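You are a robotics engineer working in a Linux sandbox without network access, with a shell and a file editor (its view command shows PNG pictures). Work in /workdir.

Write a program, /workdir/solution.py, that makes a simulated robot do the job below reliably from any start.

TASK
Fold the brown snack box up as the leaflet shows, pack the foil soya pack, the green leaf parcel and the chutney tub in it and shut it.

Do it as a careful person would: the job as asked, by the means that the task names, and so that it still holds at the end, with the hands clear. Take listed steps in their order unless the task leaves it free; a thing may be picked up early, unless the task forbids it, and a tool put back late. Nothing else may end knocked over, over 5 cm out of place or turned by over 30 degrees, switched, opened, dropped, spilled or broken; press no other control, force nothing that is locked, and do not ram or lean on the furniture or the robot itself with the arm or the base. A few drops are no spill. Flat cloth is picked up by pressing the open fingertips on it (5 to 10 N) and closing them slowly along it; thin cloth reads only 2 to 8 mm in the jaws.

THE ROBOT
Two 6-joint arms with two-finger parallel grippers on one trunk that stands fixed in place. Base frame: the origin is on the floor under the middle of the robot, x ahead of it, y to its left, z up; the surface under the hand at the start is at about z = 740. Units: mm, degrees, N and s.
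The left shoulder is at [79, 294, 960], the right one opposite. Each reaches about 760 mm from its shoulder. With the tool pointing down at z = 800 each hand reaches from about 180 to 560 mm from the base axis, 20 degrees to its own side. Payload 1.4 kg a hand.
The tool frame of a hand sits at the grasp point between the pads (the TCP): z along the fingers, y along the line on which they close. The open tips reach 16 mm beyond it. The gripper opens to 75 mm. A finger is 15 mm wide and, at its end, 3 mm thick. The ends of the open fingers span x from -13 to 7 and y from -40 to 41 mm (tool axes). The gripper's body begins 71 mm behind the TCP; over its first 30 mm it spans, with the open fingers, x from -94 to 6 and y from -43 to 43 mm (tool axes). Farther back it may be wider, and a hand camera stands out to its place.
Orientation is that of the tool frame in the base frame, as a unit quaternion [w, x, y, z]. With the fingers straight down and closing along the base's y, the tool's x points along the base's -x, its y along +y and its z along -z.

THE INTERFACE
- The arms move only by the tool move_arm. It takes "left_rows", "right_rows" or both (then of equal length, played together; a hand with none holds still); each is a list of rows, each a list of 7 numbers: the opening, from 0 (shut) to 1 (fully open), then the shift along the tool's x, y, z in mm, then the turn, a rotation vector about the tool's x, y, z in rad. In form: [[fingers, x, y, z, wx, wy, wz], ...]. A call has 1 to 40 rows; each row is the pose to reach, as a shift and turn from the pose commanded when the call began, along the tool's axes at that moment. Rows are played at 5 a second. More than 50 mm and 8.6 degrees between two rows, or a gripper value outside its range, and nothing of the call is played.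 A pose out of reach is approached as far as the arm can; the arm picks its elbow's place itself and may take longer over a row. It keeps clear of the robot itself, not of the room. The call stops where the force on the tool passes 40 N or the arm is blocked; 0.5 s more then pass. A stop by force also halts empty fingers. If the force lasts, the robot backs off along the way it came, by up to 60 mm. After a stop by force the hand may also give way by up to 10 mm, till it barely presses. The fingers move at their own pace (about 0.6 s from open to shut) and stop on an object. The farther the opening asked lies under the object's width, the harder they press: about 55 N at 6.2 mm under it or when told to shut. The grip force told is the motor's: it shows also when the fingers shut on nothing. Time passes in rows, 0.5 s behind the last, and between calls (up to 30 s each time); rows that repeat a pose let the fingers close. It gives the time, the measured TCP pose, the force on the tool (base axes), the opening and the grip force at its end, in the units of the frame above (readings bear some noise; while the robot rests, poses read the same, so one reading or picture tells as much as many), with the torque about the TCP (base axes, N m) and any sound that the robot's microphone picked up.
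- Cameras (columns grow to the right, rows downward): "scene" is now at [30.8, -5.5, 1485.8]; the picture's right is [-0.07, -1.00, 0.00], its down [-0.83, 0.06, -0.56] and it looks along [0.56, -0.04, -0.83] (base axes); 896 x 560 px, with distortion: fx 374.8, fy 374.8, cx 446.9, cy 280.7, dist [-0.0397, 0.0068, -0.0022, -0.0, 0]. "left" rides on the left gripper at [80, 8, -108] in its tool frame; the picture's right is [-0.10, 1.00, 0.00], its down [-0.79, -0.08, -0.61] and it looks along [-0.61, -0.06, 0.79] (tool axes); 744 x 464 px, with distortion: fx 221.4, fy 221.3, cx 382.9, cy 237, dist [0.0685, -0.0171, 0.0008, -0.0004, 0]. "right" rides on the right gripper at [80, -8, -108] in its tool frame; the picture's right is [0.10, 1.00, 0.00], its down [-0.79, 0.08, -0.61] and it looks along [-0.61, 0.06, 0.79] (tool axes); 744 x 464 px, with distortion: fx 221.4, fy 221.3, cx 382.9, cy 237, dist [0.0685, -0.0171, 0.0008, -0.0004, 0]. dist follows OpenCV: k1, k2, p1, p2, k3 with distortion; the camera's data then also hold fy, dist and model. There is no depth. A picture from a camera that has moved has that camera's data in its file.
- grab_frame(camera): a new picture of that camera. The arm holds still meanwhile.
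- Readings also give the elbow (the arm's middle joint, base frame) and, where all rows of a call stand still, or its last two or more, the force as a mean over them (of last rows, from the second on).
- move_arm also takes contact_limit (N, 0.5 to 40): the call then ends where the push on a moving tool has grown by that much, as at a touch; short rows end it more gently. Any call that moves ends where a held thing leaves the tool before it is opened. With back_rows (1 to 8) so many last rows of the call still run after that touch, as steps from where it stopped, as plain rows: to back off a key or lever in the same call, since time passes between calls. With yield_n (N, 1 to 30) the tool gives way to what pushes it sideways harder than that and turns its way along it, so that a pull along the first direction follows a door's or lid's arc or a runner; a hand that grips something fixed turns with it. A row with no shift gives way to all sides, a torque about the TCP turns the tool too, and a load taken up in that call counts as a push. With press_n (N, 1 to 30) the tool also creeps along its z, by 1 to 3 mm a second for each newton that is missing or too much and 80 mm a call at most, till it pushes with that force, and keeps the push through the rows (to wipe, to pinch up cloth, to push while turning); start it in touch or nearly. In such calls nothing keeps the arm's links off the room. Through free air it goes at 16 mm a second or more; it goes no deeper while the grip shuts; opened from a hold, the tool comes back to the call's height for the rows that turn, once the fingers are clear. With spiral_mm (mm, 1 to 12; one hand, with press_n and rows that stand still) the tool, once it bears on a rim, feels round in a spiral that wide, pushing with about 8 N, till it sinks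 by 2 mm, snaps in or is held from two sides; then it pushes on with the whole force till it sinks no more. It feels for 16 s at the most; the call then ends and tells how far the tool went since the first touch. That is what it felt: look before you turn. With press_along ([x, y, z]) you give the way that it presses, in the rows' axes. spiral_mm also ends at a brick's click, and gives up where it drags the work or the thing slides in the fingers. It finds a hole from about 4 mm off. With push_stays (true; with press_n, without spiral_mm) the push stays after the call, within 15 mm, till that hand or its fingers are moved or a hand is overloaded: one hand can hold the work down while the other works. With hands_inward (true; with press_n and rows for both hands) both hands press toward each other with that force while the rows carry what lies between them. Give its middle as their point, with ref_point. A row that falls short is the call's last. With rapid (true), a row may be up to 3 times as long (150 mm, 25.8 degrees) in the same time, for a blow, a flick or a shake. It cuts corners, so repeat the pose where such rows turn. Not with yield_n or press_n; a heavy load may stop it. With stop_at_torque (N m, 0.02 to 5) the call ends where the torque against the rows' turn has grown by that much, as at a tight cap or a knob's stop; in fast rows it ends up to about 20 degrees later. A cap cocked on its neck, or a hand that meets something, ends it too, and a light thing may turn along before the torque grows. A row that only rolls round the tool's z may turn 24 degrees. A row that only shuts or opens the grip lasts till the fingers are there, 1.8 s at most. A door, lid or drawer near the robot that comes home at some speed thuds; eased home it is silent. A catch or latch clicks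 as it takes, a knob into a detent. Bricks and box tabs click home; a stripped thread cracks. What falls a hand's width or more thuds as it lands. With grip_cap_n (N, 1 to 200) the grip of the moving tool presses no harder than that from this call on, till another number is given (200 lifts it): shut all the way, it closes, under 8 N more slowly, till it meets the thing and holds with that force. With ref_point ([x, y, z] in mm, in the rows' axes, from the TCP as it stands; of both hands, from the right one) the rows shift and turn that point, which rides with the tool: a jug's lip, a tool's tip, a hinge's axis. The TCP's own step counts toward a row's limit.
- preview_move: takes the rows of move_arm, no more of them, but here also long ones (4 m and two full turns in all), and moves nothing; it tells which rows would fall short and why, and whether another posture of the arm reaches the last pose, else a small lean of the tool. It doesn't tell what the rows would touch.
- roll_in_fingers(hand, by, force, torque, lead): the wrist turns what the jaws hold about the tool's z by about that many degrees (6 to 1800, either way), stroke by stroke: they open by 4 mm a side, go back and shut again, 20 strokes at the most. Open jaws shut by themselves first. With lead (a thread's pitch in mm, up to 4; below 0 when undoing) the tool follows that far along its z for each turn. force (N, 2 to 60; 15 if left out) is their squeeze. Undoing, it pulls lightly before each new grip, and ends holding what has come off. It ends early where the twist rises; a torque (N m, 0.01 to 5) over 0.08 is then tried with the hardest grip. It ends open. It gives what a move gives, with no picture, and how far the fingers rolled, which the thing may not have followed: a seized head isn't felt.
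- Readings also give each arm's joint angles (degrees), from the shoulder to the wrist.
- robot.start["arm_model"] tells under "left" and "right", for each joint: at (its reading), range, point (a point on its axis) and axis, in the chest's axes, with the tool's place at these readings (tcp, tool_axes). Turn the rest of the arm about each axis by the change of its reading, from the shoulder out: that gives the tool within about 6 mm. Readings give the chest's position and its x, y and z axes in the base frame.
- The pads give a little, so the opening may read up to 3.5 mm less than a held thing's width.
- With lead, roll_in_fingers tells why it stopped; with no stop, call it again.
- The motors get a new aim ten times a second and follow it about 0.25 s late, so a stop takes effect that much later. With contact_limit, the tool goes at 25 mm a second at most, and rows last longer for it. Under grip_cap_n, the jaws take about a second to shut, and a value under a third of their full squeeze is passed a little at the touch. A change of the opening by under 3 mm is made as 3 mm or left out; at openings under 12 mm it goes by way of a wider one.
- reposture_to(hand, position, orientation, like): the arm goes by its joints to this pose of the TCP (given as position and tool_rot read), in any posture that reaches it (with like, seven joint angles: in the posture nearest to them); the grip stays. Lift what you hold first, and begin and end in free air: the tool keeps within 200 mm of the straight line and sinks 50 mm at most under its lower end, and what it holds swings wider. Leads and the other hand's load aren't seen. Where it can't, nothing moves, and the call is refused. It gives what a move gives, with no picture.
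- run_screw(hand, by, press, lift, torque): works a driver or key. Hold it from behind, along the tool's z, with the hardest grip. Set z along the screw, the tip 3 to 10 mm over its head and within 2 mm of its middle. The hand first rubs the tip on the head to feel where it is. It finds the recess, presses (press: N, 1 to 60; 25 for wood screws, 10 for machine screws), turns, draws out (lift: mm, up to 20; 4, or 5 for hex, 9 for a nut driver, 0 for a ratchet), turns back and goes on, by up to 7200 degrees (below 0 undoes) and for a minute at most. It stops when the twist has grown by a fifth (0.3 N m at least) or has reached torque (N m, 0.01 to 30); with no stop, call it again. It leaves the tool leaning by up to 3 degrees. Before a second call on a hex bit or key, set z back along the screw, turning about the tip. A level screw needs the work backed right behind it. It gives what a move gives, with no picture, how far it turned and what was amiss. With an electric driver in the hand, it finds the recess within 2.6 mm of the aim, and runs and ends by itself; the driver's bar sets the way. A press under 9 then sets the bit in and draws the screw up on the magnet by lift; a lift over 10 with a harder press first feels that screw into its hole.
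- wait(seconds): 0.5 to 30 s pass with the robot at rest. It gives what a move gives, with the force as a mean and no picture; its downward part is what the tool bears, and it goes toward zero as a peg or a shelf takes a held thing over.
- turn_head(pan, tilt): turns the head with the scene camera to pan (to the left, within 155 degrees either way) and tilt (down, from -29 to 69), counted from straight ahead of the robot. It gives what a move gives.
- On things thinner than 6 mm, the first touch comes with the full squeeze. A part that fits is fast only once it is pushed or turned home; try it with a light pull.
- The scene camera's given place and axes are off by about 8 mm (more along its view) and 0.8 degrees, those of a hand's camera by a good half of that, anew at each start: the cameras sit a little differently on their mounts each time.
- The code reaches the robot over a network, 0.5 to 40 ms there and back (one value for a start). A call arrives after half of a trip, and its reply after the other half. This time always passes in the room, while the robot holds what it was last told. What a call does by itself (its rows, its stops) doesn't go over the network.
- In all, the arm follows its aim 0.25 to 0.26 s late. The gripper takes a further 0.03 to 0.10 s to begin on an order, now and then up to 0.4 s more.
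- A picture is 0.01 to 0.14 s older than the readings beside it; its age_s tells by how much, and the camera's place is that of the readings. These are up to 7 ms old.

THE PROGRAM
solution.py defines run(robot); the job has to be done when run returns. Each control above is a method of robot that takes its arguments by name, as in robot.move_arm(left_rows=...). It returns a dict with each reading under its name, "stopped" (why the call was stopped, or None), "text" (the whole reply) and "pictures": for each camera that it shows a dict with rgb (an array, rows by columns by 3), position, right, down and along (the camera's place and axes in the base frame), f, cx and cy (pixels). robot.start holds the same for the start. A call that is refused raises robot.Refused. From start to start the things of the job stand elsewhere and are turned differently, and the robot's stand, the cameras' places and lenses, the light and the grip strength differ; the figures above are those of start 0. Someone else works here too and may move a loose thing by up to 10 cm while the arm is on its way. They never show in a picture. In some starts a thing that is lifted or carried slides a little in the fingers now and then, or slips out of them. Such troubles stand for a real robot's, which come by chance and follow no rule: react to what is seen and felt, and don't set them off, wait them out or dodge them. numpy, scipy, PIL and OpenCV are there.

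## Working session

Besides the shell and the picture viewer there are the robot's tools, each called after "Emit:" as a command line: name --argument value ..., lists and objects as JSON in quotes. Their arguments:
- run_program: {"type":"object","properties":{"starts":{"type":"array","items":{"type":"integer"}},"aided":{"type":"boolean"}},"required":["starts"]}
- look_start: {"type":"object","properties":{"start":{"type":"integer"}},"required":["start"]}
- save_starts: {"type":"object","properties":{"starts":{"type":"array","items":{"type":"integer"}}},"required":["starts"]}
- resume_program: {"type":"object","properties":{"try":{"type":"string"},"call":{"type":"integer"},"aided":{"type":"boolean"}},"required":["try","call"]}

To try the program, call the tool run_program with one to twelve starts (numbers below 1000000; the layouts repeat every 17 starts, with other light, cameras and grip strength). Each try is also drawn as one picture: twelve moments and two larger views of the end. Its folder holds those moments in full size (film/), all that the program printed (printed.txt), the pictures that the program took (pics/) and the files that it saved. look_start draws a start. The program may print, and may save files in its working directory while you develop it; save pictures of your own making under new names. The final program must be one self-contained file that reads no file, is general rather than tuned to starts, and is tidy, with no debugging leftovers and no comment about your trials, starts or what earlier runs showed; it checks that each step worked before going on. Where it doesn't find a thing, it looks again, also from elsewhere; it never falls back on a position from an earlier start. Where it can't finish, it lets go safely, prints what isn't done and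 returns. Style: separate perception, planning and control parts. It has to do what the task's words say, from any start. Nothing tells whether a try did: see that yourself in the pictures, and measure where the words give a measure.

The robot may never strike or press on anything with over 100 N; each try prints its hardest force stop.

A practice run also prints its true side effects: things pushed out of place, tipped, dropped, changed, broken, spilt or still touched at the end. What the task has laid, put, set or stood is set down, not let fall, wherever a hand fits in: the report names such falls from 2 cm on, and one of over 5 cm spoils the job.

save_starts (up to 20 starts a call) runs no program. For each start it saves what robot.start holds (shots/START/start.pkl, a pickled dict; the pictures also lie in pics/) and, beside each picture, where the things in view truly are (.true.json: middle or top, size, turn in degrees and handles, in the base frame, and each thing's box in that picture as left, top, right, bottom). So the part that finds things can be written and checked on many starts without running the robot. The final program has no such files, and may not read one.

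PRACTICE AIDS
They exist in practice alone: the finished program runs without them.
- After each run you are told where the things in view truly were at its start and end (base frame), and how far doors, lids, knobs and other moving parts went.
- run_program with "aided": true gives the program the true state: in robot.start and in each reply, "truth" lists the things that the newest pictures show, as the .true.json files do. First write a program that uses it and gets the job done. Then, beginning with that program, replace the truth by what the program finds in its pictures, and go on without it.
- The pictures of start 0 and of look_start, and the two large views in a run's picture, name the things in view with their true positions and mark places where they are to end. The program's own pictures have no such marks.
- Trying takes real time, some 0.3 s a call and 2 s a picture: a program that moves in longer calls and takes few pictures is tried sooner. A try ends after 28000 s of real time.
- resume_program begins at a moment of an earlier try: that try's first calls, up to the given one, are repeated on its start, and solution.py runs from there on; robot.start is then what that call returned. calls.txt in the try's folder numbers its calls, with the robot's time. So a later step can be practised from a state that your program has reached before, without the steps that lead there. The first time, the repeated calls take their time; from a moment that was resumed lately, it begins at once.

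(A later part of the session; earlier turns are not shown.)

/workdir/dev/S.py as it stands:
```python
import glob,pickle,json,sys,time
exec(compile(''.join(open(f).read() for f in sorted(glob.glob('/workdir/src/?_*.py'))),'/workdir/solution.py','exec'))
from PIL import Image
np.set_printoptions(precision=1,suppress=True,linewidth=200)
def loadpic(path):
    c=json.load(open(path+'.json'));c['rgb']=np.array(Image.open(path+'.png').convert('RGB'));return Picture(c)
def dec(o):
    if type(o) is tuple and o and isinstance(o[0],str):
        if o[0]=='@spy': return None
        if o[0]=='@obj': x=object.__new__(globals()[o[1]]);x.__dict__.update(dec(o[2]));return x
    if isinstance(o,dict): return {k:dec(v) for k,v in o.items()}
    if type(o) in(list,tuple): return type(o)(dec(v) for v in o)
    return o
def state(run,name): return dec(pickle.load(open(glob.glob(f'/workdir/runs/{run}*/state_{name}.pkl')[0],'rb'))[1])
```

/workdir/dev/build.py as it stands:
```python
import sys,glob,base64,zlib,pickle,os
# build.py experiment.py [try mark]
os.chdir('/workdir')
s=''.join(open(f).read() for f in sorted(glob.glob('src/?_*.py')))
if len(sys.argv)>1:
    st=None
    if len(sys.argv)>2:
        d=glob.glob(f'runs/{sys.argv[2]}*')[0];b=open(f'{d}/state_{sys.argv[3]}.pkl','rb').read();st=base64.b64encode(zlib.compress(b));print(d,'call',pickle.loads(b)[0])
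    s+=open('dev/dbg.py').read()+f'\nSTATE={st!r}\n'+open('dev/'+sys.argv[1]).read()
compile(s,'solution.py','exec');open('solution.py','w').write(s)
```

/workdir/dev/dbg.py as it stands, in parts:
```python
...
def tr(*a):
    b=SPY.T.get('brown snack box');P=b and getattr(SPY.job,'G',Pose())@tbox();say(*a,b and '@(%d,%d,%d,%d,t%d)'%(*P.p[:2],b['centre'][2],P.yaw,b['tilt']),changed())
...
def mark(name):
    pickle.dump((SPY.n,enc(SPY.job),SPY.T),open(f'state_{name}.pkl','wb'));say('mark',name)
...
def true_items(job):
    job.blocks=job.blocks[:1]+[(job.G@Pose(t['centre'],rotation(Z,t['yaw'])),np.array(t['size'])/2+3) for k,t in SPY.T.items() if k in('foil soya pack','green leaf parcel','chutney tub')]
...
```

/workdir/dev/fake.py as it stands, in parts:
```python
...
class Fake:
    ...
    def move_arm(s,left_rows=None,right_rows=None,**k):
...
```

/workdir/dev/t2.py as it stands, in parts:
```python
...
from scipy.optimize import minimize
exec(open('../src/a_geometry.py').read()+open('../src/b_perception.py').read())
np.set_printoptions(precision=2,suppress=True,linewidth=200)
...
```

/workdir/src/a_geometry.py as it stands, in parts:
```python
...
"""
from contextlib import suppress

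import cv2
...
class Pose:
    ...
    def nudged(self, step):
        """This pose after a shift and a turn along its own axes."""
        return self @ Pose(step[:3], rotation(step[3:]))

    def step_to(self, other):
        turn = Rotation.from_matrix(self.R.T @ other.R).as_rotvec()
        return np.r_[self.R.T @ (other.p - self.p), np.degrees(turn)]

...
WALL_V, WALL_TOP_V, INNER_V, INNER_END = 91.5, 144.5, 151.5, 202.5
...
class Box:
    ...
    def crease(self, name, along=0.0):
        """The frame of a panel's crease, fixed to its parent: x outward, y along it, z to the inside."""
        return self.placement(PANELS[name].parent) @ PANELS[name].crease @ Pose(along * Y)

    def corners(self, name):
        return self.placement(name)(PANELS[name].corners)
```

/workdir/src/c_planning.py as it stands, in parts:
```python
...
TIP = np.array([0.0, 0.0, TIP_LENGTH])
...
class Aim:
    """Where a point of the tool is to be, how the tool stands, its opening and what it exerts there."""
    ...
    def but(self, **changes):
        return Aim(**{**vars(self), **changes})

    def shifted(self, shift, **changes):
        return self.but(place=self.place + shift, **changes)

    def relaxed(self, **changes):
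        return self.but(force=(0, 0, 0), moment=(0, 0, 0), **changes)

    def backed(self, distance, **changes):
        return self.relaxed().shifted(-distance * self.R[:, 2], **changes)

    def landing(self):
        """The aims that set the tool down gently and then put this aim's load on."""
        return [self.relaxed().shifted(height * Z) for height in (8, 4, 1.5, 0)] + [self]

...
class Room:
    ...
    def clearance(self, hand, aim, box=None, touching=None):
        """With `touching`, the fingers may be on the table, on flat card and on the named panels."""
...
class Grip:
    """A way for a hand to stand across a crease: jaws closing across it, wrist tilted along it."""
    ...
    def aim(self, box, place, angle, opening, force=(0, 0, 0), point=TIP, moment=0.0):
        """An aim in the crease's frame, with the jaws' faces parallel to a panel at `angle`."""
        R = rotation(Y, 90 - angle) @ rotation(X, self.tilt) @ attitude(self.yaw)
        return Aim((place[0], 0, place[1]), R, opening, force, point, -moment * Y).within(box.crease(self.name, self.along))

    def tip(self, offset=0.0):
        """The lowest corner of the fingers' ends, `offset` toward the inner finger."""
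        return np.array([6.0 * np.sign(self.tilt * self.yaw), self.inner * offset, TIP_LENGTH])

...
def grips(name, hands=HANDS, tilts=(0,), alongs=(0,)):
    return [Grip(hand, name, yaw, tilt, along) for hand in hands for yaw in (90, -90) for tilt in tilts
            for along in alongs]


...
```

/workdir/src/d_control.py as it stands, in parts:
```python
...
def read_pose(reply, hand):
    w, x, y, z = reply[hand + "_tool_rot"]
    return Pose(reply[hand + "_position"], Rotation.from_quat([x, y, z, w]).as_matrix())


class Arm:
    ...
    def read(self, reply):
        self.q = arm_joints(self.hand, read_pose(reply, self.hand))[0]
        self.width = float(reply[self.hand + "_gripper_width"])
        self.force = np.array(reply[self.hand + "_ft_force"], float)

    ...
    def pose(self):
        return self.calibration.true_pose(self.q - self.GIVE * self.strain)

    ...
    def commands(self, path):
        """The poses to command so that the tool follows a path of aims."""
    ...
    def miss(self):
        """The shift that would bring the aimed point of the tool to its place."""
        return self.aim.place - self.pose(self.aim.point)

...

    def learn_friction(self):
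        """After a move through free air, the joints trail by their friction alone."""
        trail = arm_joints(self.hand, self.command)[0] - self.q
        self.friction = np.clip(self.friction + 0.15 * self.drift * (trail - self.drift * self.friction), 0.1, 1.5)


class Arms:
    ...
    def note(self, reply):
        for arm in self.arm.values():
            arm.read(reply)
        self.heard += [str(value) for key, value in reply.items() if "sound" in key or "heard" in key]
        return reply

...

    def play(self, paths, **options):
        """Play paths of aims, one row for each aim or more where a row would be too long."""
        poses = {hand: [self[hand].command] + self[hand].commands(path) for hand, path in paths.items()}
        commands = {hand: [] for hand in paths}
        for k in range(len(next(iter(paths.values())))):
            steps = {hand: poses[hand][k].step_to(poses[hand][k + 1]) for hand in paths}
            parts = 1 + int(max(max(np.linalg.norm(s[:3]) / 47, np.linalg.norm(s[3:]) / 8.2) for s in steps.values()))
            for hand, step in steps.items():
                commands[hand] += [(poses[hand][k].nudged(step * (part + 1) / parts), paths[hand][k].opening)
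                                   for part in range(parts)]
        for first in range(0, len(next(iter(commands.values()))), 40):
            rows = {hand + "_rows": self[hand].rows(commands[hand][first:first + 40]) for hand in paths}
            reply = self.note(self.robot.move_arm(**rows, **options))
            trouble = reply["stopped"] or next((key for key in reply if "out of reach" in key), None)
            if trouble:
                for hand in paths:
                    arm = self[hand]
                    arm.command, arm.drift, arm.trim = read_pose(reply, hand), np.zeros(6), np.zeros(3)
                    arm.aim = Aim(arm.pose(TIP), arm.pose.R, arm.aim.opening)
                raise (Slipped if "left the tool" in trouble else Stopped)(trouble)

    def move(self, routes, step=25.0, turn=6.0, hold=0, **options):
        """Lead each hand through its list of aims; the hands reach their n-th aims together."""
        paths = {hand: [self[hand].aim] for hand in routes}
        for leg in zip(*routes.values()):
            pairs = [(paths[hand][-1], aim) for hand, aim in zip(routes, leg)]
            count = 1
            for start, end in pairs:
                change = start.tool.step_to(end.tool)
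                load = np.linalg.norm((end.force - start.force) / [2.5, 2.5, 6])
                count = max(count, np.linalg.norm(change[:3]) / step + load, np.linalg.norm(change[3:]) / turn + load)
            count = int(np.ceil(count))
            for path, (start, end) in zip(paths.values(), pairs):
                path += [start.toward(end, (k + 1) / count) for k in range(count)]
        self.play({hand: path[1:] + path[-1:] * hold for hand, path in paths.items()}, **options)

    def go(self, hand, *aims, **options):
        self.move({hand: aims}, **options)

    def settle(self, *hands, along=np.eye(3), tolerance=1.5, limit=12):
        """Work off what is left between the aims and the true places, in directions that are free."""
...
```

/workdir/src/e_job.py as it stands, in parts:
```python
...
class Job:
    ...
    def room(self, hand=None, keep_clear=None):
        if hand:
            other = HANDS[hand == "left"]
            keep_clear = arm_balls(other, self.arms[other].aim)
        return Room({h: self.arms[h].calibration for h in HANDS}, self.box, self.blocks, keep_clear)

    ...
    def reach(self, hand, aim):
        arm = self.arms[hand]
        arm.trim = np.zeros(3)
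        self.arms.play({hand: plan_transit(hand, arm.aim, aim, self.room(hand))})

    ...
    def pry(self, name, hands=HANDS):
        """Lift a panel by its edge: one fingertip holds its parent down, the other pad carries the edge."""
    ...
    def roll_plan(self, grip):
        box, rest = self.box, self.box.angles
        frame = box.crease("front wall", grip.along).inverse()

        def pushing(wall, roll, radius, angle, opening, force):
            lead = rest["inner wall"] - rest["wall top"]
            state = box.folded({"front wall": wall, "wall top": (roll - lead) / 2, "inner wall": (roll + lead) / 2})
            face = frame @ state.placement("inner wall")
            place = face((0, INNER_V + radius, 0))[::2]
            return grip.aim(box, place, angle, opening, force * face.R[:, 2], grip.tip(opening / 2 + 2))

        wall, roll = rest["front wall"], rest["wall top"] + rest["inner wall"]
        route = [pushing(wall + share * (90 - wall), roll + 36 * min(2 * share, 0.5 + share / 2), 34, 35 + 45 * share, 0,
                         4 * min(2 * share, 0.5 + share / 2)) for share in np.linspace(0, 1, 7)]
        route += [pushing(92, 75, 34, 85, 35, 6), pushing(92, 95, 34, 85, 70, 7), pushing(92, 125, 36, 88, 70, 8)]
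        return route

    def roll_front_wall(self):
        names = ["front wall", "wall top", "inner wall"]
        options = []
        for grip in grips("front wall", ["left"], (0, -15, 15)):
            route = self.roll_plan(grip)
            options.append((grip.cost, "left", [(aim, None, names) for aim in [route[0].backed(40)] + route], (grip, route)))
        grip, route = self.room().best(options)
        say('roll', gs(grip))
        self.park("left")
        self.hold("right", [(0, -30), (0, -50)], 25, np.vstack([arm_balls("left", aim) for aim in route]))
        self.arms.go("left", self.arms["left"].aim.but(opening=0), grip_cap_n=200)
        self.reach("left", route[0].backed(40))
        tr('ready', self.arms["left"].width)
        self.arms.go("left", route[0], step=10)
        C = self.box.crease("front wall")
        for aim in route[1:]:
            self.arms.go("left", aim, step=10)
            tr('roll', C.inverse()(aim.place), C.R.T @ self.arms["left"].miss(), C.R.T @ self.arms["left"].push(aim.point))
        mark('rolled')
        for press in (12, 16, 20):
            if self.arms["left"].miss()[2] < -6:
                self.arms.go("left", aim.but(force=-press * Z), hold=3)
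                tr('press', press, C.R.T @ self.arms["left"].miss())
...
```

```bash
bash /workdir/dev/L
```

```text
/workdir/runs/036_start6
218 pry left inner wall y-90 t-24 a0 30
224 pried 57.7 [-8.3 -3.2  0.8] @(391,-15,742,-1,t0) RS=89 LS=83 RFE=91 LFE=80 RBE=83 LBE=82 WT=14 IW=25
228 look @(391,-18,742,-1,t0) WT=-1 IW=8
228 pry left inner wall y-90 t-24 a0 30
232 pried 55.9 [-10.   -0.7  -0.6] @(392,-14,742,-1,t0) WT=12 IW=35
236 look @(391,-15,742,-1,t0) WT=0 IW=14
236 mark pry1
236 roll left front wall y-90 t-15 a0
242 ready 0.0 @(391,-15,741,-1,t0) 
244 roll [84.3  0.  39. ] [ 4.1 -4.4 -3.6] [-0.7 -0.  -0.8] @(391,-16,741,-1,t0) WT=-2 IW=11
245 roll [65.2  0.  63.7] [11.4  0.3 -9.8] [0.2 0.3 0.1] @(391,-16,741,-1,t0) 
246 roll [44.9  0.  78.8] [14.   0.8 -9.2] [0.2 0.3 0. ] @(391,-16,741,-1,t0) 
247 roll [21.5  0.  87.5] [14.4  0.6 -6.6] [-0.2  0.  -0.5] @(391,-16,741,-1,t0) 
248 roll [-3.3  0.  89.3] [13.9 -1.1  0.1] [-0.  0.  0.] @(391,-16,741,-1,t0) 
249 roll [-27.3   0.   84.1] [10.3 -1.8  5.3] [-0.1  0.  -0.3] @(391,-16,741,-1,t0) 
250 roll [-38.4   0.   69.5] [-0.5 -5.5 14. ] [-0.   0.1 -0.2] @(391,-16,741,-1,t0) 
251 roll [-40.5   0.   57. ] [-21.8 -17.   24.7] [-0. -0. -0.] @(391,-16,741,-1,t0) 
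252 roll [-37.4   0.   37.8] [-45.7 -19.   29. ] [0.1 0.2 0.2] @(391,-16,741,-1,t0) 
252 mark rolled
253 squeeze 62.4 [-19.6 -16.2  24.5] @(391,-16,741,-1,t0) 
254 squeeze 45.0 [-12.3  -9.2  18.2] @(391,-16,741,-1,t0) 
255 squeeze 29.9 [-6.3 -3.4 13. ] @(391,-16,741,-1,t0) 
256 squeeze 17.7 [-6.  -4.6  8.8] @(391,-16,741,-1,t0) 
257 squeeze 0.0 [-3.1 -1.3  1.4] @(391,-16,741,-1,t0) 
260 look @(391,-16,741,-1,t0) 
260 mark squeezed
261 opened @(391,-16,741,-1,t0) 
261 end @(391,-16,741,-1,t0) 
261 mark end
```

```bash
cd /workdir; python - <<'E'
s=open('src/e_job.py').read()
s=s.replace("""        route = [pushing(wall + share""","""        route = [grip.aim(box, (INNER_END - WALL_V + out, 0), 40, 0, (0, 0, -1.5), grip.tip(-3)) for out in (14, -14)]
        route += [pushing(wall + share""")
s=s.replace("34, 35 + 45 * share, 0,","34, 40 + 40 * share, 0,")
s=s.replace("""        self.reach("left", route[0].backed(40))
        tr('ready', self.arms["left"].width)
        self.arms.go("left", route[0], step=10)
""","""        self.reach("left", route[0].relaxed().shifted(40 * Z))
        self.arms.settle("left")
        tr('ready', self.arms["left"].width)
        self.arms.go("left", *route[0].landing(), step=10)
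""")
s=s.replace("for aim in [route[0].backed(40)] + route]","for aim in route]")
open('src/e_job.py','w').write(s)
E
cd dev; cat > x6.py <<'E'
Job.look=true_look
def experiment(job):
    true_items(job)
    job.roll_front_wall()
E
python build.py x6.py 036 pry1
cat > t5.py <<'E'
from S import *
j=state('036','pry1')
R=j.room()
names = ["front wall", "wall top", "inner wall"]
for grip in grips("front wall", ["left"], (0, -15, 15),(0,-35,35)):
  if grip.yaw<0:
    route = j.roll_plan(grip)
    print(grip.yaw,grip.tilt,grip.along,[round(R.clearance('left',a,None,names)) for a in route])
print([(b[0].p,b[1]) for b in j.blocks])
E
python t5.py
```

```text
runs/036_start6 call 236
-90 0 0 [-8, -1, 3, 38, 65, 51, 47, 47, 49, 30, 36, 29]
-90 0 -35 [-8, 0, 4, 41, 58, 46, 38, 34, 35, 14, 21, 24]
-90 0 35 [-4, 0, 5, 41, 69, 55, 43, 36, 36, 16, 32, 27]
-90 -15 0 [-6, 5, 9, 41, 64, 51, 47, 46, 51, 27, 34, 32]
-90 -15 -35 [-10, -3, 2, 39, 60, 47, 38, 34, 38, 14, 22, 25]
-90 -15 35 [4, 9, 12, 49, 52, 52, 46, 39, 39, 19, 33, 27]
-90 15 0 [-9, -5, -1, 32, 31, 28, 22, 13, 1, -2, 7, 8]
-90 15 -35 [-9, -8, -4, 14, 13, 10, 2, -112, -135, -135, -132, -131]
-90 15 35 [-12, -8, -4, 36, 45, 42, 36, 29, 19, 15, 24, 25]
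[(array([ 760., -200.,  870.]), (100, 250, 130)), (array([410.6, 286.9, 750. ]), array([56. , 30. , 13.5])), (array([519.8, 275.8, 750. ]), array([58. , 23. , 13.5])), (array([640.9, 213.9, 750. ]), array([27. , 27. , 13.5]))]
```

```bash
cd /workdir; python - <<'E'
s=open('src/e_job.py').read()
a=s.index("        route = [grip.aim(box, (INNER_END");b=s.index("        route += [pushing(92, 75")
s=s[:a]+"""        edge = frame(box.corners("inner wall"))[:, 0].max()
        route = [grip.aim(box, (edge + out, 0), 48, 0, (0, 0, -1.5), grip.tip(-3)) for out in (14, -4)]
        route += [pushing(wall + share * (90 - wall), roll + 36 * min(2 * share, 0.5 + share / 2), max(34, 46 - 30 * share),
                          45 + 35 * share, 0, 4 * min(2 * share, 0.5 + share / 2)) for share in np.linspace(0, 1, 8)[1:]]
"""+s[b:]
open('src/e_job.py','w').write(s)
E
cd dev; cat > x6.py <<'E'
Job.look=true_look
def experiment(job):
    true_items(job)
    job.pry('inner wall',['left']);mark('pry2')
    job.roll_front_wall()
E
python build.py x6.py 036 pry1; python t5.py
```

```text
runs/036_start6 call 236
-90 0 0 [-2, 4, 38, 69, 56, 49, 46, 47, 49, 30, 36, 29]
-90 0 -35 [-3, 5, 40, 65, 51, 42, 36, 35, 35, 14, 21, 24]
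-90 0 35 [2, 4, 42, 73, 61, 49, 40, 35, 36, 16, 32, 27]
-90 -15 0 [-3, 8, 40, 70, 54, 49, 46, 47, 51, 27, 34, 32]
-90 -15 -35 [-5, 2, 39, 67, 52, 43, 36, 34, 38, 14, 22, 25]
-90 -15 35 [11, 13, 50, 52, 52, 52, 44, 39, 39, 19, 33, 27]
-90 15 0 [-3, 0, 32, 31, 29, 24, 18, 11, 1, -2, 7, 8]
-90 15 -35 [-2, 2, 14, 13, 11, 5, -3, -117, -135, -135, -132, -131]
-90 15 35 [-8, 0, 36, 45, 43, 38, 33, 26, 19, 15, 24, 25]
[(array([ 760., -200.,  870.]), (100, 250, 130)), (array([410.6, 286.9, 750. ]), array([56. , 30. , 13.5])), (array([519.8, 275.8, 750. ]), array([58. , 23. , 13.5])), (array([640.9, 213.9, 750. ]), array([27. , 27. , 13.5]))]
```

Emit:
resume_program --try "036_start6" --call 236 --aided true

```text
start 6: the program ran to its end; ended at 497 s after 8 calls; force stops 0; side effects: none; picture: runs/037_start6/film.png
truly, at the start (base frame, mm): brown snack box middle [414.0, -35.0, 741.0], turned 146.0 degrees; foil soya pack middle [343.0, 250.0, 750.0], turned 120.0 degrees; brown snack box inside top [413.0, -37.0, 743.0], turned 146.0 degrees; green leaf parcel middle [519.0, 263.0, 750.0], turned 127.0 degrees; chutney tub middle [639.0, 199.0, 750.0], turned -158.0 degrees; brown snack box right back ear middle [254.0, -69.0, 741.0], turned to 0.0 degrees (shut 90.0, open 0.0); brown snack box right side middle [321.0, 29.0, 741.0], turned to 0.0 degrees (shut 90.0, open 0.0); brown snack box back wall middle [347.0, -133.0, 741.0], turned to -0.0 degrees (shut 90.0, open 0.0); brown snack box right lid wing middle [197.0, -171.0, 741.0], turned to 0.0 degrees (shut 90.0, open 0.0); brown snack box right front ear middle [387.0, 126.0, 741.0], turned to -0.0 degrees (shut 90.0, open 0.0); brown snack box lid middle [284.0, -226.0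, 741.0], turned to -0.0 degrees (shut 90.0, open 0.0); brown snack box left back ear middle [441.0, -196.0, 741.0], turned to 0.0 degrees (shut 90.0, open 0.0); brown snack box front wall middle [481.0, 62.0, 741.0], turned to -0.0 degrees (shut 90.0, open 0.0); brown snack box left side middle [507.0, -99.0, 741.0], turned to -0.0 degrees (shut 90.0, open 0.0); brown snack box left lid wing middle [366.0, -287.0, 741.0], turned to 0.0 degrees (shut 90.0, open 0.0); brown snack box wall top middle [498.0, 87.0, 741.0], turned to -0.0 degrees (shut 90.0, open 0.0)
truly, at the end (base frame, mm): brown snack box middle [387.0, -26.0, 742.0], turned 178.0 degrees; foil soya pack middle [410.0, 276.0, 750.0], turned 121.0 degrees; brown snack box inside top [387.0, -27.0, 743.0], turned 178.0 degrees; green leaf parcel middle [519.0, 263.0, 750.0], turned 127.0 degrees; chutney tub middle [639.0, 199.0, 750.0], turned -158.0 degrees; brown snack box inner wall middle [393.0, 150.0, 751.0], turned to 20.3 degrees (shut 90.0, open 0.0); brown snack box wall top middle [392.0, 122.0, 742.0], turned to 0.0 degrees (shut 90.0, open 0.0); brown snack box front wall middle [391.0, 92.0, 742.0], turned to -0.1 degrees (shut 90.0, open 0.0); brown snack box right front ear middle [332.0, 64.0, 769.0], turned to 91.1 degrees (shut 90.0, open 0.0); brown snack box left front ear middle [451.0, 65.0, 771.0], turned to 80.2 degrees (shut 90.0, open 0.0); brown snack box right side middle [300.0, -23.0, 768.0], turned to 88.8 degrees (shut 90.0, open 0.0); brown snack box left side middle [476.0, -29.0, 768.0], turned to 83.0 degrees (shut 90.0, open 0.0); brown snack box right back ear middle [325.0, -116.0, 769.0], turned to 82.8 degrees (shut 90.0, open 0.0); brown snack box left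 back ear middle [444.0, -120.0, 771.0], turned to 81.9 degrees (shut 90.0, open 0.0); brown snack box back wall middle [383.0, -144.0, 742.0], turned to 0.0 degrees (shut 90.0, open 0.0); brown snack box lid flap middle [375.0, -365.0, 742.0], turned to 0.0 degrees (shut 90.0, open 0.0)
truly, parts that move: brown snack box right back ear turns from 90 (shut) to 0 (open) degrees: 0 at the start, 0 to 83.4 on the way, 82.8 at the end; brown snack box right side turns from 90 (shut) to 0 (open) degrees: 0 at the start, 0 to 88.8 on the way, 88.8 at the end; brown snack box back wall turns from 90 (shut) to 0 (open) degrees: -0 at the start, -0 to 0.1 on the way, 0 at the end; brown snack box right lid wing turns from 90 (shut) to 0 (open) degrees: 0 at the start, 0 to 0 on the way, 0 at the end; brown snack box right front ear turns from 90 (shut) to 0 (open) degrees: -0 at the start, -0 to 91.1 on the way, 91.1 at the end; brown snack box lid turns from 90 (shut) to 0 (open) degrees: -0 at the start, -0 to -0 on the way, 0 at the end; brown snack box left back ear turns from 90 (shut) to 0 (open) degrees: 0 at the start, 0 to 82.5 on the way, 81.9 at the end; brown snack box front wall turns from 90 (shut) to 0 (open) degrees: -0 at the start, -0.3 to -0 on the way, -0.1 at the end
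```

```bash
bash /workdir/dev/L
```

```text
/workdir/runs/037_start6
236 pry left inner wall y-90 t-24 a0 30
240 pried 53.8 [-9.5  0.1 -0.4] @(392,-13,742,-1,t0) RS=89 LS=83 RFE=91 LFE=80 RBE=83 LBE=82 WT=8 IW=46
244 look @(392,-15,742,-1,t0) WT=0 IW=20
244 mark pry2
244 TypeError('cannot unpack non-iterable NoneType object') ['experiment:job.roll_front_wall()', 'roll_front_wall:grip, route = self.room().best(options)']
244 end @(392,-15,742,-1,t0) 
244 mark end
```

```bash
cd /workdir; sed -i 's/grips("front wall", \["left"\], (0, -15, 15))/grips("front wall", ["left"], (0, -15, 15), (0, 35, -35))/' src/e_job.py
cd dev; cat > x6.py <<'E'
Job.look=true_look
def experiment(job):
    true_items(job)
    job.roll_front_wall()
E
python build.py x6.py 037 pry2; sed -i "s/'036','pry1'/'037','pry2'/" t5.py; python t5.py; cat fake.py | head -70
```

```text
runs/037_start6 call 244
-90 0 0 [-2, 4, 42, 69, 53, 47, 45, 46, 48, 30, 36, 29]
-90 0 -35 [-2, 5, 44, 62, 48, 40, 34, 33, 34, 14, 22, 24]
-90 0 35 [2, 4, 46, 73, 58, 47, 38, 33, 35, 16, 32, 27]
-90 -15 0 [-1, 10, 44, 67, 52, 47, 44, 45, 50, 27, 34, 32]
-90 -15 -35 [-4, 4, 43, 64, 49, 40, 34, 33, 38, 14, 23, 25]
-90 -15 35 [11, 13, 53, 53, 53, 49, 41, 37, 37, 20, 33, 26]
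-90 15 0 [-3, 0, 31, 30, 28, 24, 18, 10, 0, -3, 6, 7]
-90 15 -35 [-2, 2, 13, 12, 10, 5, -4, -118, -134, -135, -133, -131]
-90 15 35 [-8, 0, 40, 44, 42, 38, 33, 27, 19, 16, 24, 25]
[(array([ 760., -200.,  870.]), (100, 250, 130)), (array([410.6, 286.9, 750. ]), array([56. , 30. , 13.5])), (array([519.8, 275.8, 750. ]), array([58. , 23. , 13.5])), (array([640.9, 213.9, 750. ]), array([27. , 27. , 13.5]))]
import sys,pickle,json,runpy,io,contextlib
from lib0 import *
from scipy.spatial.distance import cdist
def seg(a,b,r0,r1,n): return [list(np.array(a)*(1-t)+np.array(b)*t)+[r0*(1-t)+r1*t] for t in np.linspace(0,1,n)]
def spheres(h,p,R,g):
    S=[];w=37.5*g
    for s in(-1,1):
        S+=seg([0,s*(w+1.5),12],[-8,s*(w+15),-58],5,16,7)+seg([-20,s*(w+5),-12],[-75,s*(w+12),-60],6,15,5)+[[-42,s*(w+14),-58,16]]
    for x in(-12,-44,-76):
        for y in(-26,0,26): S.append([x,y,-86,19])
    S+=seg([-44,0,-120],[-44,0,-180],34,34,3)+seg([0,0,-125],[70,0,-120],10,10,4)+[[88,0,-118,24]]
    S=np.array(S,float); S[:,:3]=p+S[:,:3]@R.T
    s=1 if h=='left' else -1
    q,_=ik(h,p,R); az=np.radians(-s*q[0]); er=np.array([np.cos(az),np.sin(az),0])
    dirn=lambda a: er*np.sin(np.radians(a))+Z*np.cos(np.radians(a))
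    sh=np.array([60,300*s,960])+20*er; el=sh+264*dirn(q[1]); J=el+252.2*dirn(q[1]+q[2]-13.77); W=J+74*dirn(q[1:4].sum())
    A=seg(J,W+45*dirn(q[1:4].sum()-90),42,36,3)+seg(el+55*dirn(q[1]+q[2]-90),J,45,40,6)+seg(sh,el,45,50,5)
    return np.vstack([S,A])
def clear(L,Rr):
    a,b=spheres('left',*L),spheres('right',*Rr)
    return (cdist(a[:,:3],b[:,:3])-a[:,3:]-b[:,3]).min()
def plate(h,p,R,g):
    a=spheres(h,p,R,g)[:-5]
    d=np.hypot(np.maximum(a[:,0]-150,0),np.maximum(np.abs(a[:,2]-888)-10,0))-a[:,3]
    return d.min()
class Fake:
    class Refused(Exception): pass
    def __init__(s,n):
        s.start=pickle.load(open(f'/workdir/shots/{n}/start.pkl','rb'))
        s.start['truth']=json.load(open(f'/workdir/shots/{n}/pics/000_scene.true.json'))['things']
        s.c={h:(np.array(s.start[h+'_position']),q2R(s.start[h+'_tool_rot']),1) for h in('left','right')}; s.n=0
    def rd(s):
        s.n+=1
        d=dict(s.start)
        for h,(p,R,g) in s.c.items(): d[h+'_position']=list(p); d[h+'_tool_rot']=R2q(R); d[h+'_gripper_width']=75*g
        return d
    def chk(s,L):
        m=np.array([[ik('left',*c['left'][:2])[1],ik('right',*c['right'][:2])[1],clear(c['left'],c['right']),min(plate(h,*c[h]) for h in c)] for c in L]).min(0)
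        if min(m[:2])<3 or min(m[2:])<12:
            import traceback
            ln=[f.line for f in traceback.extract_stack() if f.name=='run'][-1]
            print('call',s.n+1,'ikL,ikR,clear,plate',m,ln[:110],file=sys.stderr)
    def reposture_to(s,hand,position,orientation,**k):
        s.c[hand]=(np.array(position),q2R(orientation),s.c[hand][2]); s.chk([s.c]); return s.rd()
    def move_arm(s,left_rows=None,right_rows=None,**k):
        L=[]
        for i in range(len(left_rows or right_rows)):
            c=dict(s.c)
            for h,rows in(('left',left_rows),('right',right_rows)):
                if rows:
                    p,R,g=s.c[h]; r=np.array(rows[i]); c[h]=(p+R@r[1:4],R@Rot.from_rotvec(r[4:]).as_matrix(),r[0])
            L.append(c)
        s.chk(L); s.c=L[-1]; return s.rd()
    def wait(s,**k): return s.rd()
    def grab_frame(s,**k): return s.rd()
    def turn_head(s,**k): return s.rd()
if __name__=='__main__':
    f=Fake(int(sys.argv[1]))
    with contextlib.redirect_stdout(io.StringIO()):
        runpy.run_path('/workdir/solution.py')['run'](f)
    print('calls',f.n)
```

Emit:
resume_program --try "037_start6" --call 244 --aided true

```text
start 6: the program ran to its end; ended at 537 s after 24 calls; force stops 0; side effects: snack box is still touched; snack box front is still touched; snack box inner is still touched; picture: runs/038_start6/film.png
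truly, at the start (base frame, mm): brown snack box middle [414.0, -35.0, 741.0], turned 146.0 degrees; foil soya pack middle [343.0, 250.0, 750.0], turned 120.0 degrees; brown snack box inside top [413.0, -37.0, 743.0], turned 146.0 degrees; green leaf parcel middle [519.0, 263.0, 750.0], turned 127.0 degrees; chutney tub middle [639.0, 199.0, 750.0], turned -158.0 degrees; brown snack box right back ear middle [254.0, -69.0, 741.0], turned to 0.0 degrees (shut 90.0, open 0.0); brown snack box right side middle [321.0, 29.0, 741.0], turned to 0.0 degrees (shut 90.0, open 0.0); brown snack box back wall middle [347.0, -133.0, 741.0], turned to -0.0 degrees (shut 90.0, open 0.0); brown snack box right lid wing middle [197.0, -171.0, 741.0], turned to 0.0 degrees (shut 90.0, open 0.0); brown snack box right front ear middle [387.0, 126.0, 741.0], turned to -0.0 degrees (shut 90.0, open 0.0); brown snack box lid middle [284.0, -226.0, 741.0], turned to -0.0 degrees (shut 90.0, open 0.0); brown snack box left back ear middle [441.0, -196.0, 741.0], turned to 0.0 degrees (shut 90.0, open 0.0); brown snack box front wall middle [481.0, 62.0, 741.0], turned to -0.0 degrees (shut 90.0, open 0.0); brown snack box left side middle [507.0, -99.0, 741.0], turned to -0.0 degrees (shut 90.0, open 0.0); brown snack box left lid wing middle [366.0, -287.0, 741.0], turned to 0.0 degrees (shut 90.0, open 0.0); brown snack box wall top middle [498.0, 87.0, 741.0], turned to -0.0 degrees (shut 90.0, open 0.0)
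truly, at the end (base frame, mm): brown snack box middle [386.0, -26.0, 742.0], turned 178.0 degrees; foil soya pack middle [410.0, 276.0, 750.0], turned 121.0 degrees; brown snack box inside top [386.0, -28.0, 743.0], turned 178.0 degrees; green leaf parcel middle [519.0, 263.0, 750.0], turned 127.0 degrees; chutney tub middle [639.0, 199.0, 750.0], turned -158.0 degrees; brown snack box inner wall middle [389.0, 51.0, 779.0], turned to 139.3 degrees (shut 90.0, open 0.0); brown snack box front wall middle [390.0, 66.0, 768.0], turned to 90.4 degrees (shut 90.0, open 0.0); brown snack box right front ear middle [332.0, 64.0, 768.0], turned to 89.9 degrees (shut 90.0, open 0.0); brown snack box wall top middle [390.0, 65.0, 798.0], turned to 9.6 degrees (shut 90.0, open 0.0); brown snack box right back ear middle [326.0, -116.0, 768.0], turned to 82.8 degrees (shut 90.0, open 0.0); brown snack box left back ear middle [441.0, -120.0, 768.0], turned to 81.9 degrees (shut 90.0, open 0.0); brown snack box left front ear middle [447.0, 60.0, 768.0], turned to 89.9 degrees (shut 90.0, open 0.0); brown snack box back wall middle [382.0, -144.0, 742.0], turned to -0.0 degrees (shut 90.0, open 0.0); brown snack box right side middle [300.0, -23.0, 768.0], turned to 89.5 degrees (shut 90.0, open 0.0); brown snack box left side middle [473.0, -29.0, 768.0], turned to 89.5 degrees (shut 90.0, open 0.0); brown snack box lid middle [378.0, -257.0, 742.0], turned to 0.0 degrees (shut 90.0, open 0.0)
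truly, parts that move: brown snack box right back ear turns from 90 (shut) to 0 (open) degrees: 0 at the start, 0 to 82.9 on the way, 82.8 at the end; brown snack box right side turns from 90 (shut) to 0 (open) degrees: 0 at the start, 0 to 89.5 on the way, 89.5 at the end; brown snack box back wall turns from 90 (shut) to 0 (open) degrees: -0 at the start, -0 to -0 on the way, -0 at the end; brown snack box right lid wing turns from 90 (shut) to 0 (open) degrees: 0 at the start, 0 to 0 on the way, 0 at the end; brown snack box right front ear turns from 90 (shut) to 0 (open) degrees: -0 at the start, -0 to 96.1 on the way, 89.9 at the end; brown snack box lid turns from 90 (shut) to 0 (open) degrees: -0 at the start, -0 to -0 on the way, 0 at the end; brown snack box left back ear turns from 90 (shut) to 0 (open) degrees: 0 at the start, 0 to 82.1 on the way, 81.9 at the end; brown snack box front wall turns from 90 (shut) to 0 (open) degrees: -0 at the start, -0.1 to 90.6 on the way, 90.4 at the end
```

```bash
bash /workdir/dev/L
```

```text
/workdir/runs/038_start6
244 roll left front wall y-90 t-15 a35
252 ready 0.0 @(392,-15,741,-1,t0) RS=89 LS=83 RFE=91 LFE=80 RBE=83 LBE=82 IW=20
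254 roll [103.9  35.    0. ] [-5.   1.8  0.1] [-0.4 -0.  -0.6] @(392,-15,741,-1,t0) 
255 roll [89.7 35.  42.9] [-1.2  0.3 -2.1] [-0.6 -0.  -0.5] @(392,-15,741,-1,t0) FW=11 WT=6 IW=30
256 roll [69.7 35.  62.3] [-0.2  4.1 -5.3] [-2.1 -0.2 -1.5] @(391,-15,741,-1,t0) FW=23 WT=9 IW=38
257 roll [50.6 35.  73.7] [ 2.5  6.7 -8.4] [-1.9  0.1 -1.9] @(391,-15,741,-1,t0) FW=38
258 roll [31.6 35.  83. ] [ 4.4  6.9 -8.7] [-1.3  0.1 -1.7] @(391,-15,741,-1,t0) FW=52
259 roll [11.  35.  87.5] [ 4.7  7.8 -6. ] [-1.1  0.1 -1.8] @(391,-15,741,-1,t0) LS=81 LFE=85 FW=67
260 roll [-9.8 35.  86.8] [ 6.1  8.1 -5.4] [-0.6  0.1 -1.6] @(391,-15,741,-1,t0) LFE=88 FW=81
261 roll [-29.6  35.   81.3] [ 3.6  8.1 -4.4] [-0.5  0.1 -1.9] @(391,-15,741,-1,t0) LFE=91 FW=90 WT=11 IW=41
262 roll [-38.1  35.   69.7] [ 7.5  8.  -2.2] [ 0.6  0.3 -2.5] @(391,-15,741,-1,t0) RFE=96 WT=15 IW=62
263 roll [-40.2  35.   57.2] [1.6 9.3 0.9] [ 1.9  0.5 -3.6] @(391,-15,741,-1,t0) LFE=88 FW=81 WT=11 IW=95
264 roll [-37.2  35.   38.1] [ 4.8  8.8 -8.3] [ 4.7 -0.5 -8.1] @(391,-15,741,-1,t0) LS=85 FW=83 IW=106
264 mark rolled
265 press 12 [-3.9  7.8 14.8] @(391,-15,741,-1,t0) LS=89 RFE=90 FW=89 IW=132
266 squeeze 61.9 [-4.   4.9  8.3] @(391,-15,741,-1,t0) IW=137
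267 squeeze 47.3 [1.  7.  4.6] @(391,-15,741,-1,t0) WT=8 IW=130
268 ! stopped stopped in row 3 (left hand): the held thing left the tool; the commanded pose is now the measured one
268 Slipped('stopped in row 3 (left hand): the held thing left the tool; the commanded pose is now the measured one') ['experiment:job.roll_front_wall()', 'roll_front_wall:self.arms.go("left", aim, hold=2, grip_cap_n=30)', 'go:self.move({hand: aims}, **options)', 'move:self.play({hand: path[1:] + path[-1:] * hold for hand, path ', 'play:raise (Slipped if "left the tool" in trouble else Stopped)(t']
268 end @(391,-15,742,-1,t0) LFE=90 IW=139
268 mark end
```

```bash
cd /workdir; python - <<'E'
s=open('src/d_control.py').read()
a=s.index("    def play(self");b=s.index("    def move(self")
s=s[:a]+'''    def play(self, paths, carrying=False, **options):
        """Play paths of aims. Card that shifts in the jaws ends a call; unless `carrying`, the rest follows."""
        todo = [dict(zip(paths, step)) for step in zip(*(
            zip(self[hand].commands(path), [aim.opening for aim in path]) for hand, path in paths.items()))]
        interruptions = 0
        while todo:
            todo = self.in_short_rows(todo)
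            rows = {hand + "_rows": self[hand].rows([step[hand] for step in todo[:40]]) for hand in paths}
            reply = self.note(self.robot.move_arm(**rows, **options))
            trouble = reply["stopped"] or next((key for key in reply if "out of reach" in key), None)
            if not trouble:
                todo = todo[40:]
                continue
            for hand in paths:
                self[hand].command = read_pose(reply, hand)
            slipped, row = "left the tool" in trouble, re.search(r"row (\\d+)", trouble)
            interruptions += 1
            if carrying or not slipped or interruptions > 4:
                for hand in paths:
                    self[hand].rest_where_it_is()
                raise (Slipped if slipped else Stopped)(trouble)
            todo = todo[min(int(row[1]) if row else 40, len(todo)) - 1:]

    def in_short_rows(self, steps):
        """Steps (a pose and an opening for each hand), split where one would be too long for a row."""
        rows, before = [], {hand: (self[hand].command, None) for hand in steps[0]}
        for step in steps:
            changes = {hand: before[hand][0].step_to(pose) for hand, (pose, _) in step.items()}
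            parts = 1 + int(max(max(np.linalg.norm(c[:3]) / 47, np.linalg.norm(c[3:]) / 8.2) for c in changes.values()))
            rows += [{hand: (before[hand][0].nudged(changes[hand] * (part + 1) / parts), step[hand][1]) for hand in step}
                     for part in range(parts)]
            before = step
        return rows

'''+s[b:]
s=s.replace('''    def learn_friction(self):''','''    def rest_where_it_is(self):
        self.drift, self.trim = np.zeros(6), np.zeros(3)
        self.aim = Aim(self.pose(TIP), self.pose.R, self.aim.opening)

    def learn_friction(self):''')
open('src/d_control.py','w').write(s)
s=open('src/a_geometry.py').read()
s=s.replace("from contextlib import suppress\n","import re\nfrom contextlib import suppress\n")
open('src/a_geometry.py','w').write(s)
E
cd dev; cat > x6.py <<'E'
Job.look=true_look
def experiment(job):
    self=job;A=job.arms
    grip=Grip('left','front wall',-90,-15,35);C = self.box.crease("front wall")
    for opening, reach, height, press,cap in ((36, 30, 20, 6,30),(30, 27, 20, 4,30), (18, 15, 20, 2,30), (0, 5, 20, 0,30),(0, 5, 20, 0,60)):
            aim = grip.aim(self.box, (-reach, height), 90, opening, (0, 0, -press), grip.tip(opening / 2))
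            self.arms.go("left", aim, hold=2, grip_cap_n=cap)
            tr('squeeze', self.arms["left"].width, C.R.T @ self.arms["left"].miss())
    job.look();mark('squeezed')
    A.go('left',aim.but(opening=30),hold=3);tr('opened')
E
python build.py x6.py 038 end
```

```text
runs/038_start6 call 268
```

Emit:
resume_program --try "038_start6" --call 268 --aided true

```text
start 6: the program ran to its end; ended at 547 s after 10 calls; force stops 0; side effects: snack box is still touched; snack box front is still touched; snack box inner is still touched; picture: runs/039_start6/film.png
truly, at the start (base frame, mm): brown snack box middle [414.0, -35.0, 741.0], turned 146.0 degrees; foil soya pack middle [343.0, 250.0, 750.0], turned 120.0 degrees; brown snack box inside top [413.0, -37.0, 743.0], turned 146.0 degrees; green leaf parcel middle [519.0, 263.0, 750.0], turned 127.0 degrees; chutney tub middle [639.0, 199.0, 750.0], turned -158.0 degrees; brown snack box right back ear middle [254.0, -69.0, 741.0], turned to 0.0 degrees (shut 90.0, open 0.0); brown snack box right side middle [321.0, 29.0, 741.0], turned to 0.0 degrees (shut 90.0, open 0.0); brown snack box back wall middle [347.0, -133.0, 741.0], turned to -0.0 degrees (shut 90.0, open 0.0); brown snack box right lid wing middle [197.0, -171.0, 741.0], turned to 0.0 degrees (shut 90.0, open 0.0); brown snack box right front ear middle [387.0, 126.0, 741.0], turned to -0.0 degrees (shut 90.0, open 0.0); brown snack box lid middle [284.0, -226.0, 741.0], turned to -0.0 degrees (shut 90.0, open 0.0); brown snack box left back ear middle [441.0, -196.0, 741.0], turned to 0.0 degrees (shut 90.0, open 0.0); brown snack box front wall middle [481.0, 62.0, 741.0], turned to -0.0 degrees (shut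 90.0, open 0.0); brown snack box left side middle [507.0, -99.0, 741.0], turned to -0.0 degrees (shut 90.0, open 0.0); brown snack box left lid wing middle [366.0, -287.0, 741.0], turned to 0.0 degrees (shut 90.0, open 0.0); brown snack box wall top middle [498.0, 87.0, 741.0], turned to -0.0 degrees (shut 90.0, open 0.0)
truly, at the end (base frame, mm): brown snack box middle [375.0, -8.0, 745.0], turned 177.0 degrees; foil soya pack middle [410.0, 276.0, 750.0], turned 121.0 degrees; brown snack box inside top [375.0, -10.0, 746.0], turned 177.0 degrees; green leaf parcel middle [519.0, 263.0, 750.0], turned 127.0 degrees; chutney tub middle [639.0, 199.0, 750.0], turned -158.0 degrees; brown snack box inner wall middle [379.0, 67.0, 783.0], turned to 117.4 degrees (shut 90.0, open 0.0); brown snack box front wall middle [379.0, 83.0, 774.0], turned to 88.6 degrees (shut 90.0, open 0.0); brown snack box right front ear middle [322.0, 82.0, 774.0], turned to 89.6 degrees (shut 90.0, open 0.0); brown snack box wall top middle [379.0, 81.0, 804.0], turned to 36.0 degrees (shut 90.0, open 0.0); brown snack box left back ear middle [429.0, -104.0, 769.0], turned to 81.8 degrees (shut 90.0, open 0.0); brown snack box back wall middle [370.0, -127.0, 742.0], turned to 1.5 degrees (shut 90.0, open 0.0); brown snack box right back ear middle [314.0, -99.0, 768.0], turned to 82.6 degrees (shut 90.0, open 0.0); brown snack box left side middle [462.0, -13.0, 771.0], turned to 89.5 degrees (shut 90.0, open 0.0); brown snack box right side middle [289.0, -5.0, 771.0], turned to 89.7 degrees (shut 90.0, open 0.0); brown snack box lid middle [365.0, -239.0, 741.0], turned to 0.4 degrees (shut 90.0, open 0.0); brown snack box left lid wing middle [468.0, -247.0, 742.0], turned to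 0.2 degrees (shut 90.0, open 0.0)
truly, parts that move: brown snack box right back ear turns from 90 (shut) to 0 (open) degrees: 0 at the start, 0 to 82.8 on the way, 82.6 at the end; brown snack box right side turns from 90 (shut) to 0 (open) degrees: 0 at the start, 0 to 90.2 on the way, 89.7 at the end; brown snack box back wall turns from 90 (shut) to 0 (open) degrees: -0 at the start, -0 to 2.6 on the way, 1.5 at the end; brown snack box right lid wing turns from 90 (shut) to 0 (open) degrees: 0 at the start, 0 to 0 on the way, 0 at the end; brown snack box right front ear turns from 90 (shut) to 0 (open) degrees: -0 at the start, -0 to 96.1 on the way, 89.6 at the end; brown snack box lid turns from 90 (shut) to 0 (open) degrees: -0 at the start, -0 to 0.4 on the way, 0.4 at the end; brown snack box left back ear turns from 90 (shut) to 0 (open) degrees: 0 at the start, 0 to 81.9 on the way, 81.8 at the end; brown snack box front wall turns from 90 (shut) to 0 (open) degrees: -0 at the start, -0.1 to 90.6 on the way, 88.6 at the end
```

```bash
bash /workdir/dev/L
```

```text
/workdir/runs/039_start6
269 squeeze 35.9 [-1.9  1.   9.1] @(386,-8,741,0,t0) RS=89 LS=89 RFE=90 LFE=90 RBE=83 LBE=82 FW=89 WT=8 IW=134
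270 ! stopped stopped in row 3 (left hand): the held thing left the tool; the commanded pose is now the measured one
271 squeeze 29.6 [-6.6 -4.3 10.4] @(381,-5,742,-1,t0) FW=90 WT=10 IW=139
272 squeeze 25.2 [-6.1 -3.4  8.6] @(380,-3,743,-1,t1) WT=19 IW=137
273 squeeze 19.5 [-8.7 -3.1  8. ] @(381,-2,745,-2,t2) WT=32 IW=132 BW=2
274 squeeze 8.3 [-13.   -4.9   8.3] @(380,-1,746,-1,t3) WT=56 IW=123
277 look @(380,-1,746,-1,t3) 
277 mark squeezed
278 opened @(380,2,745,-2,t2) FW=89 WT=36 IW=117
278 end @(380,2,745,-2,t2) 
278 mark end
```

```bash
cd /workdir/dev; cat lg.py; python lg.py 038 right 264 268; python lg.py 039 right 269 274;  python lg.py 039 left 269 274
```

```text
import sys,pickle,glob
d=glob.glob(f'/workdir/runs/{sys.argv[1]}*')[0]; h=sys.argv[2]; a,b=int(sys.argv[3]),int(sys.argv[4])
for n,k,r in pickle.load(open(d+'/log.pkl','rb')):
    if a<=n<=b and h+'_position' in r: print(n,k[:4],r['t'],r[h+'_position'],r[h+'_ft_force'],r[h+'_gripper_width'],r[h+'_grip_force'],r[h+'_joint angles'])
264 move 531.4 [373.9, -58.4, 756.5] [1.8, 1.0, 25.6] 14.0 0.1 [28.2, 34.4, 0.0, 121.1, 1.9, 55.3, -55.3]
265 move 533.1 [373.8, -58.4, 756.5] [1.2, 0.6, 23.6] 14.0 0.1 [28.2, 34.4, 0.0, 121.1, 1.9, 55.3, -55.3]
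266 move 534.5 [373.8, -58.5, 756.5] [1.7, 0.0, 25.0] 14.0 0.0 [28.2, 34.4, 0.0, 121.1, 1.9, 55.3, -55.3]
267 move 535.6 [373.8, -58.4, 756.5] [1.7, 0.5, 23.6] 14.0 0.0 [28.2, 34.4, 0.0, 121.1, 1.9, 55.3, -55.3]
268 move 537.4 [381.3, -52.7, 765.2] [0.7, 0.3, 2.3] 14.0 0.1 [27.9, 33.6, 0.0, 120.9, 0.6, 54.0, -55.3]
269 move 538.7 [380.5, -53.5, 764.9] [0.4, 0.1, 2.6] 14.0 0.1 [27.9, 33.6, 0.0, 120.9, 1.0, 54.3, -55.3]
270 move 539.7 [380.0, -53.2, 765.0] [-1.2, -0.2, 2.2] 14.0 0.0 [28.0, 33.6, 0.0, 120.9, 1.0, 54.2, -55.3]
271 move 540.4 [380.7, -53.5, 765.6] [0.1, 0.1, -0.8] 14.0 0.0 [27.9, 33.5, 0.0, 120.9, 1.0, 54.1, -55.3]
272 move 541.5 [380.3, -52.0, 766.4] [0.5, 0.6, 0.9] 14.0 0.1 [27.9, 33.5, 0.0, 120.9, 0.8, 53.7, -55.3]
273 move 543.1 [380.6, -51.3, 767.0] [0.8, -0.7, 3.9] 14.0 0.1 [27.9, 33.5, 0.0, 120.9, 0.7, 53.4, -55.3]
274 move 544.2 [380.2, -50.7, 768.0] [-0.1, -0.2, 1.9] 14.0 0.0 [27.9, 33.4, 0.0, 120.8, 0.8, 53.2, -55.3]
269 move 538.7 [360.0, 66.9, 765.2] [3.6, -2.7, 0.6] 35.9 0.9 [37.6, 38.3, 0.0, 104.0, 29.3, 97.7, 34.0]
270 move 539.7 [357.9, 69.5, 764.8] [0.6, 0.1, -1.2] 29.9 7.9 [37.6, 38.4, 0.0, 104.0, 30.1, 98.3, 34.4]
271 move 540.4 [355.4, 71.2, 764.6] [0.7, -0.6, -0.5] 29.6 6.3 [37.7, 38.3, 0.0, 104.2, 30.6, 98.3, 34.4]
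272 move 541.5 [356.8, 76.2, 766.3] [4.8, -4.3, -3.3] 25.2 23.8 [36.9, 37.7, 0.0, 104.8, 30.3, 98.0, 33.3]
273 move 543.1 [357.2, 79.5, 766.9] [1.1, -0.7, -3.3] 19.5 24.5 [36.6, 37.5, 0.0, 105.1, 30.5, 98.2, 32.8]
274 move 544.2 [355.6, 83.4, 766.8] [0.7, -0.4, -3.9] 8.3 58.1 [36.5, 37.4, 0.0, 105.2, 31.2, 98.8, 32.7]
```

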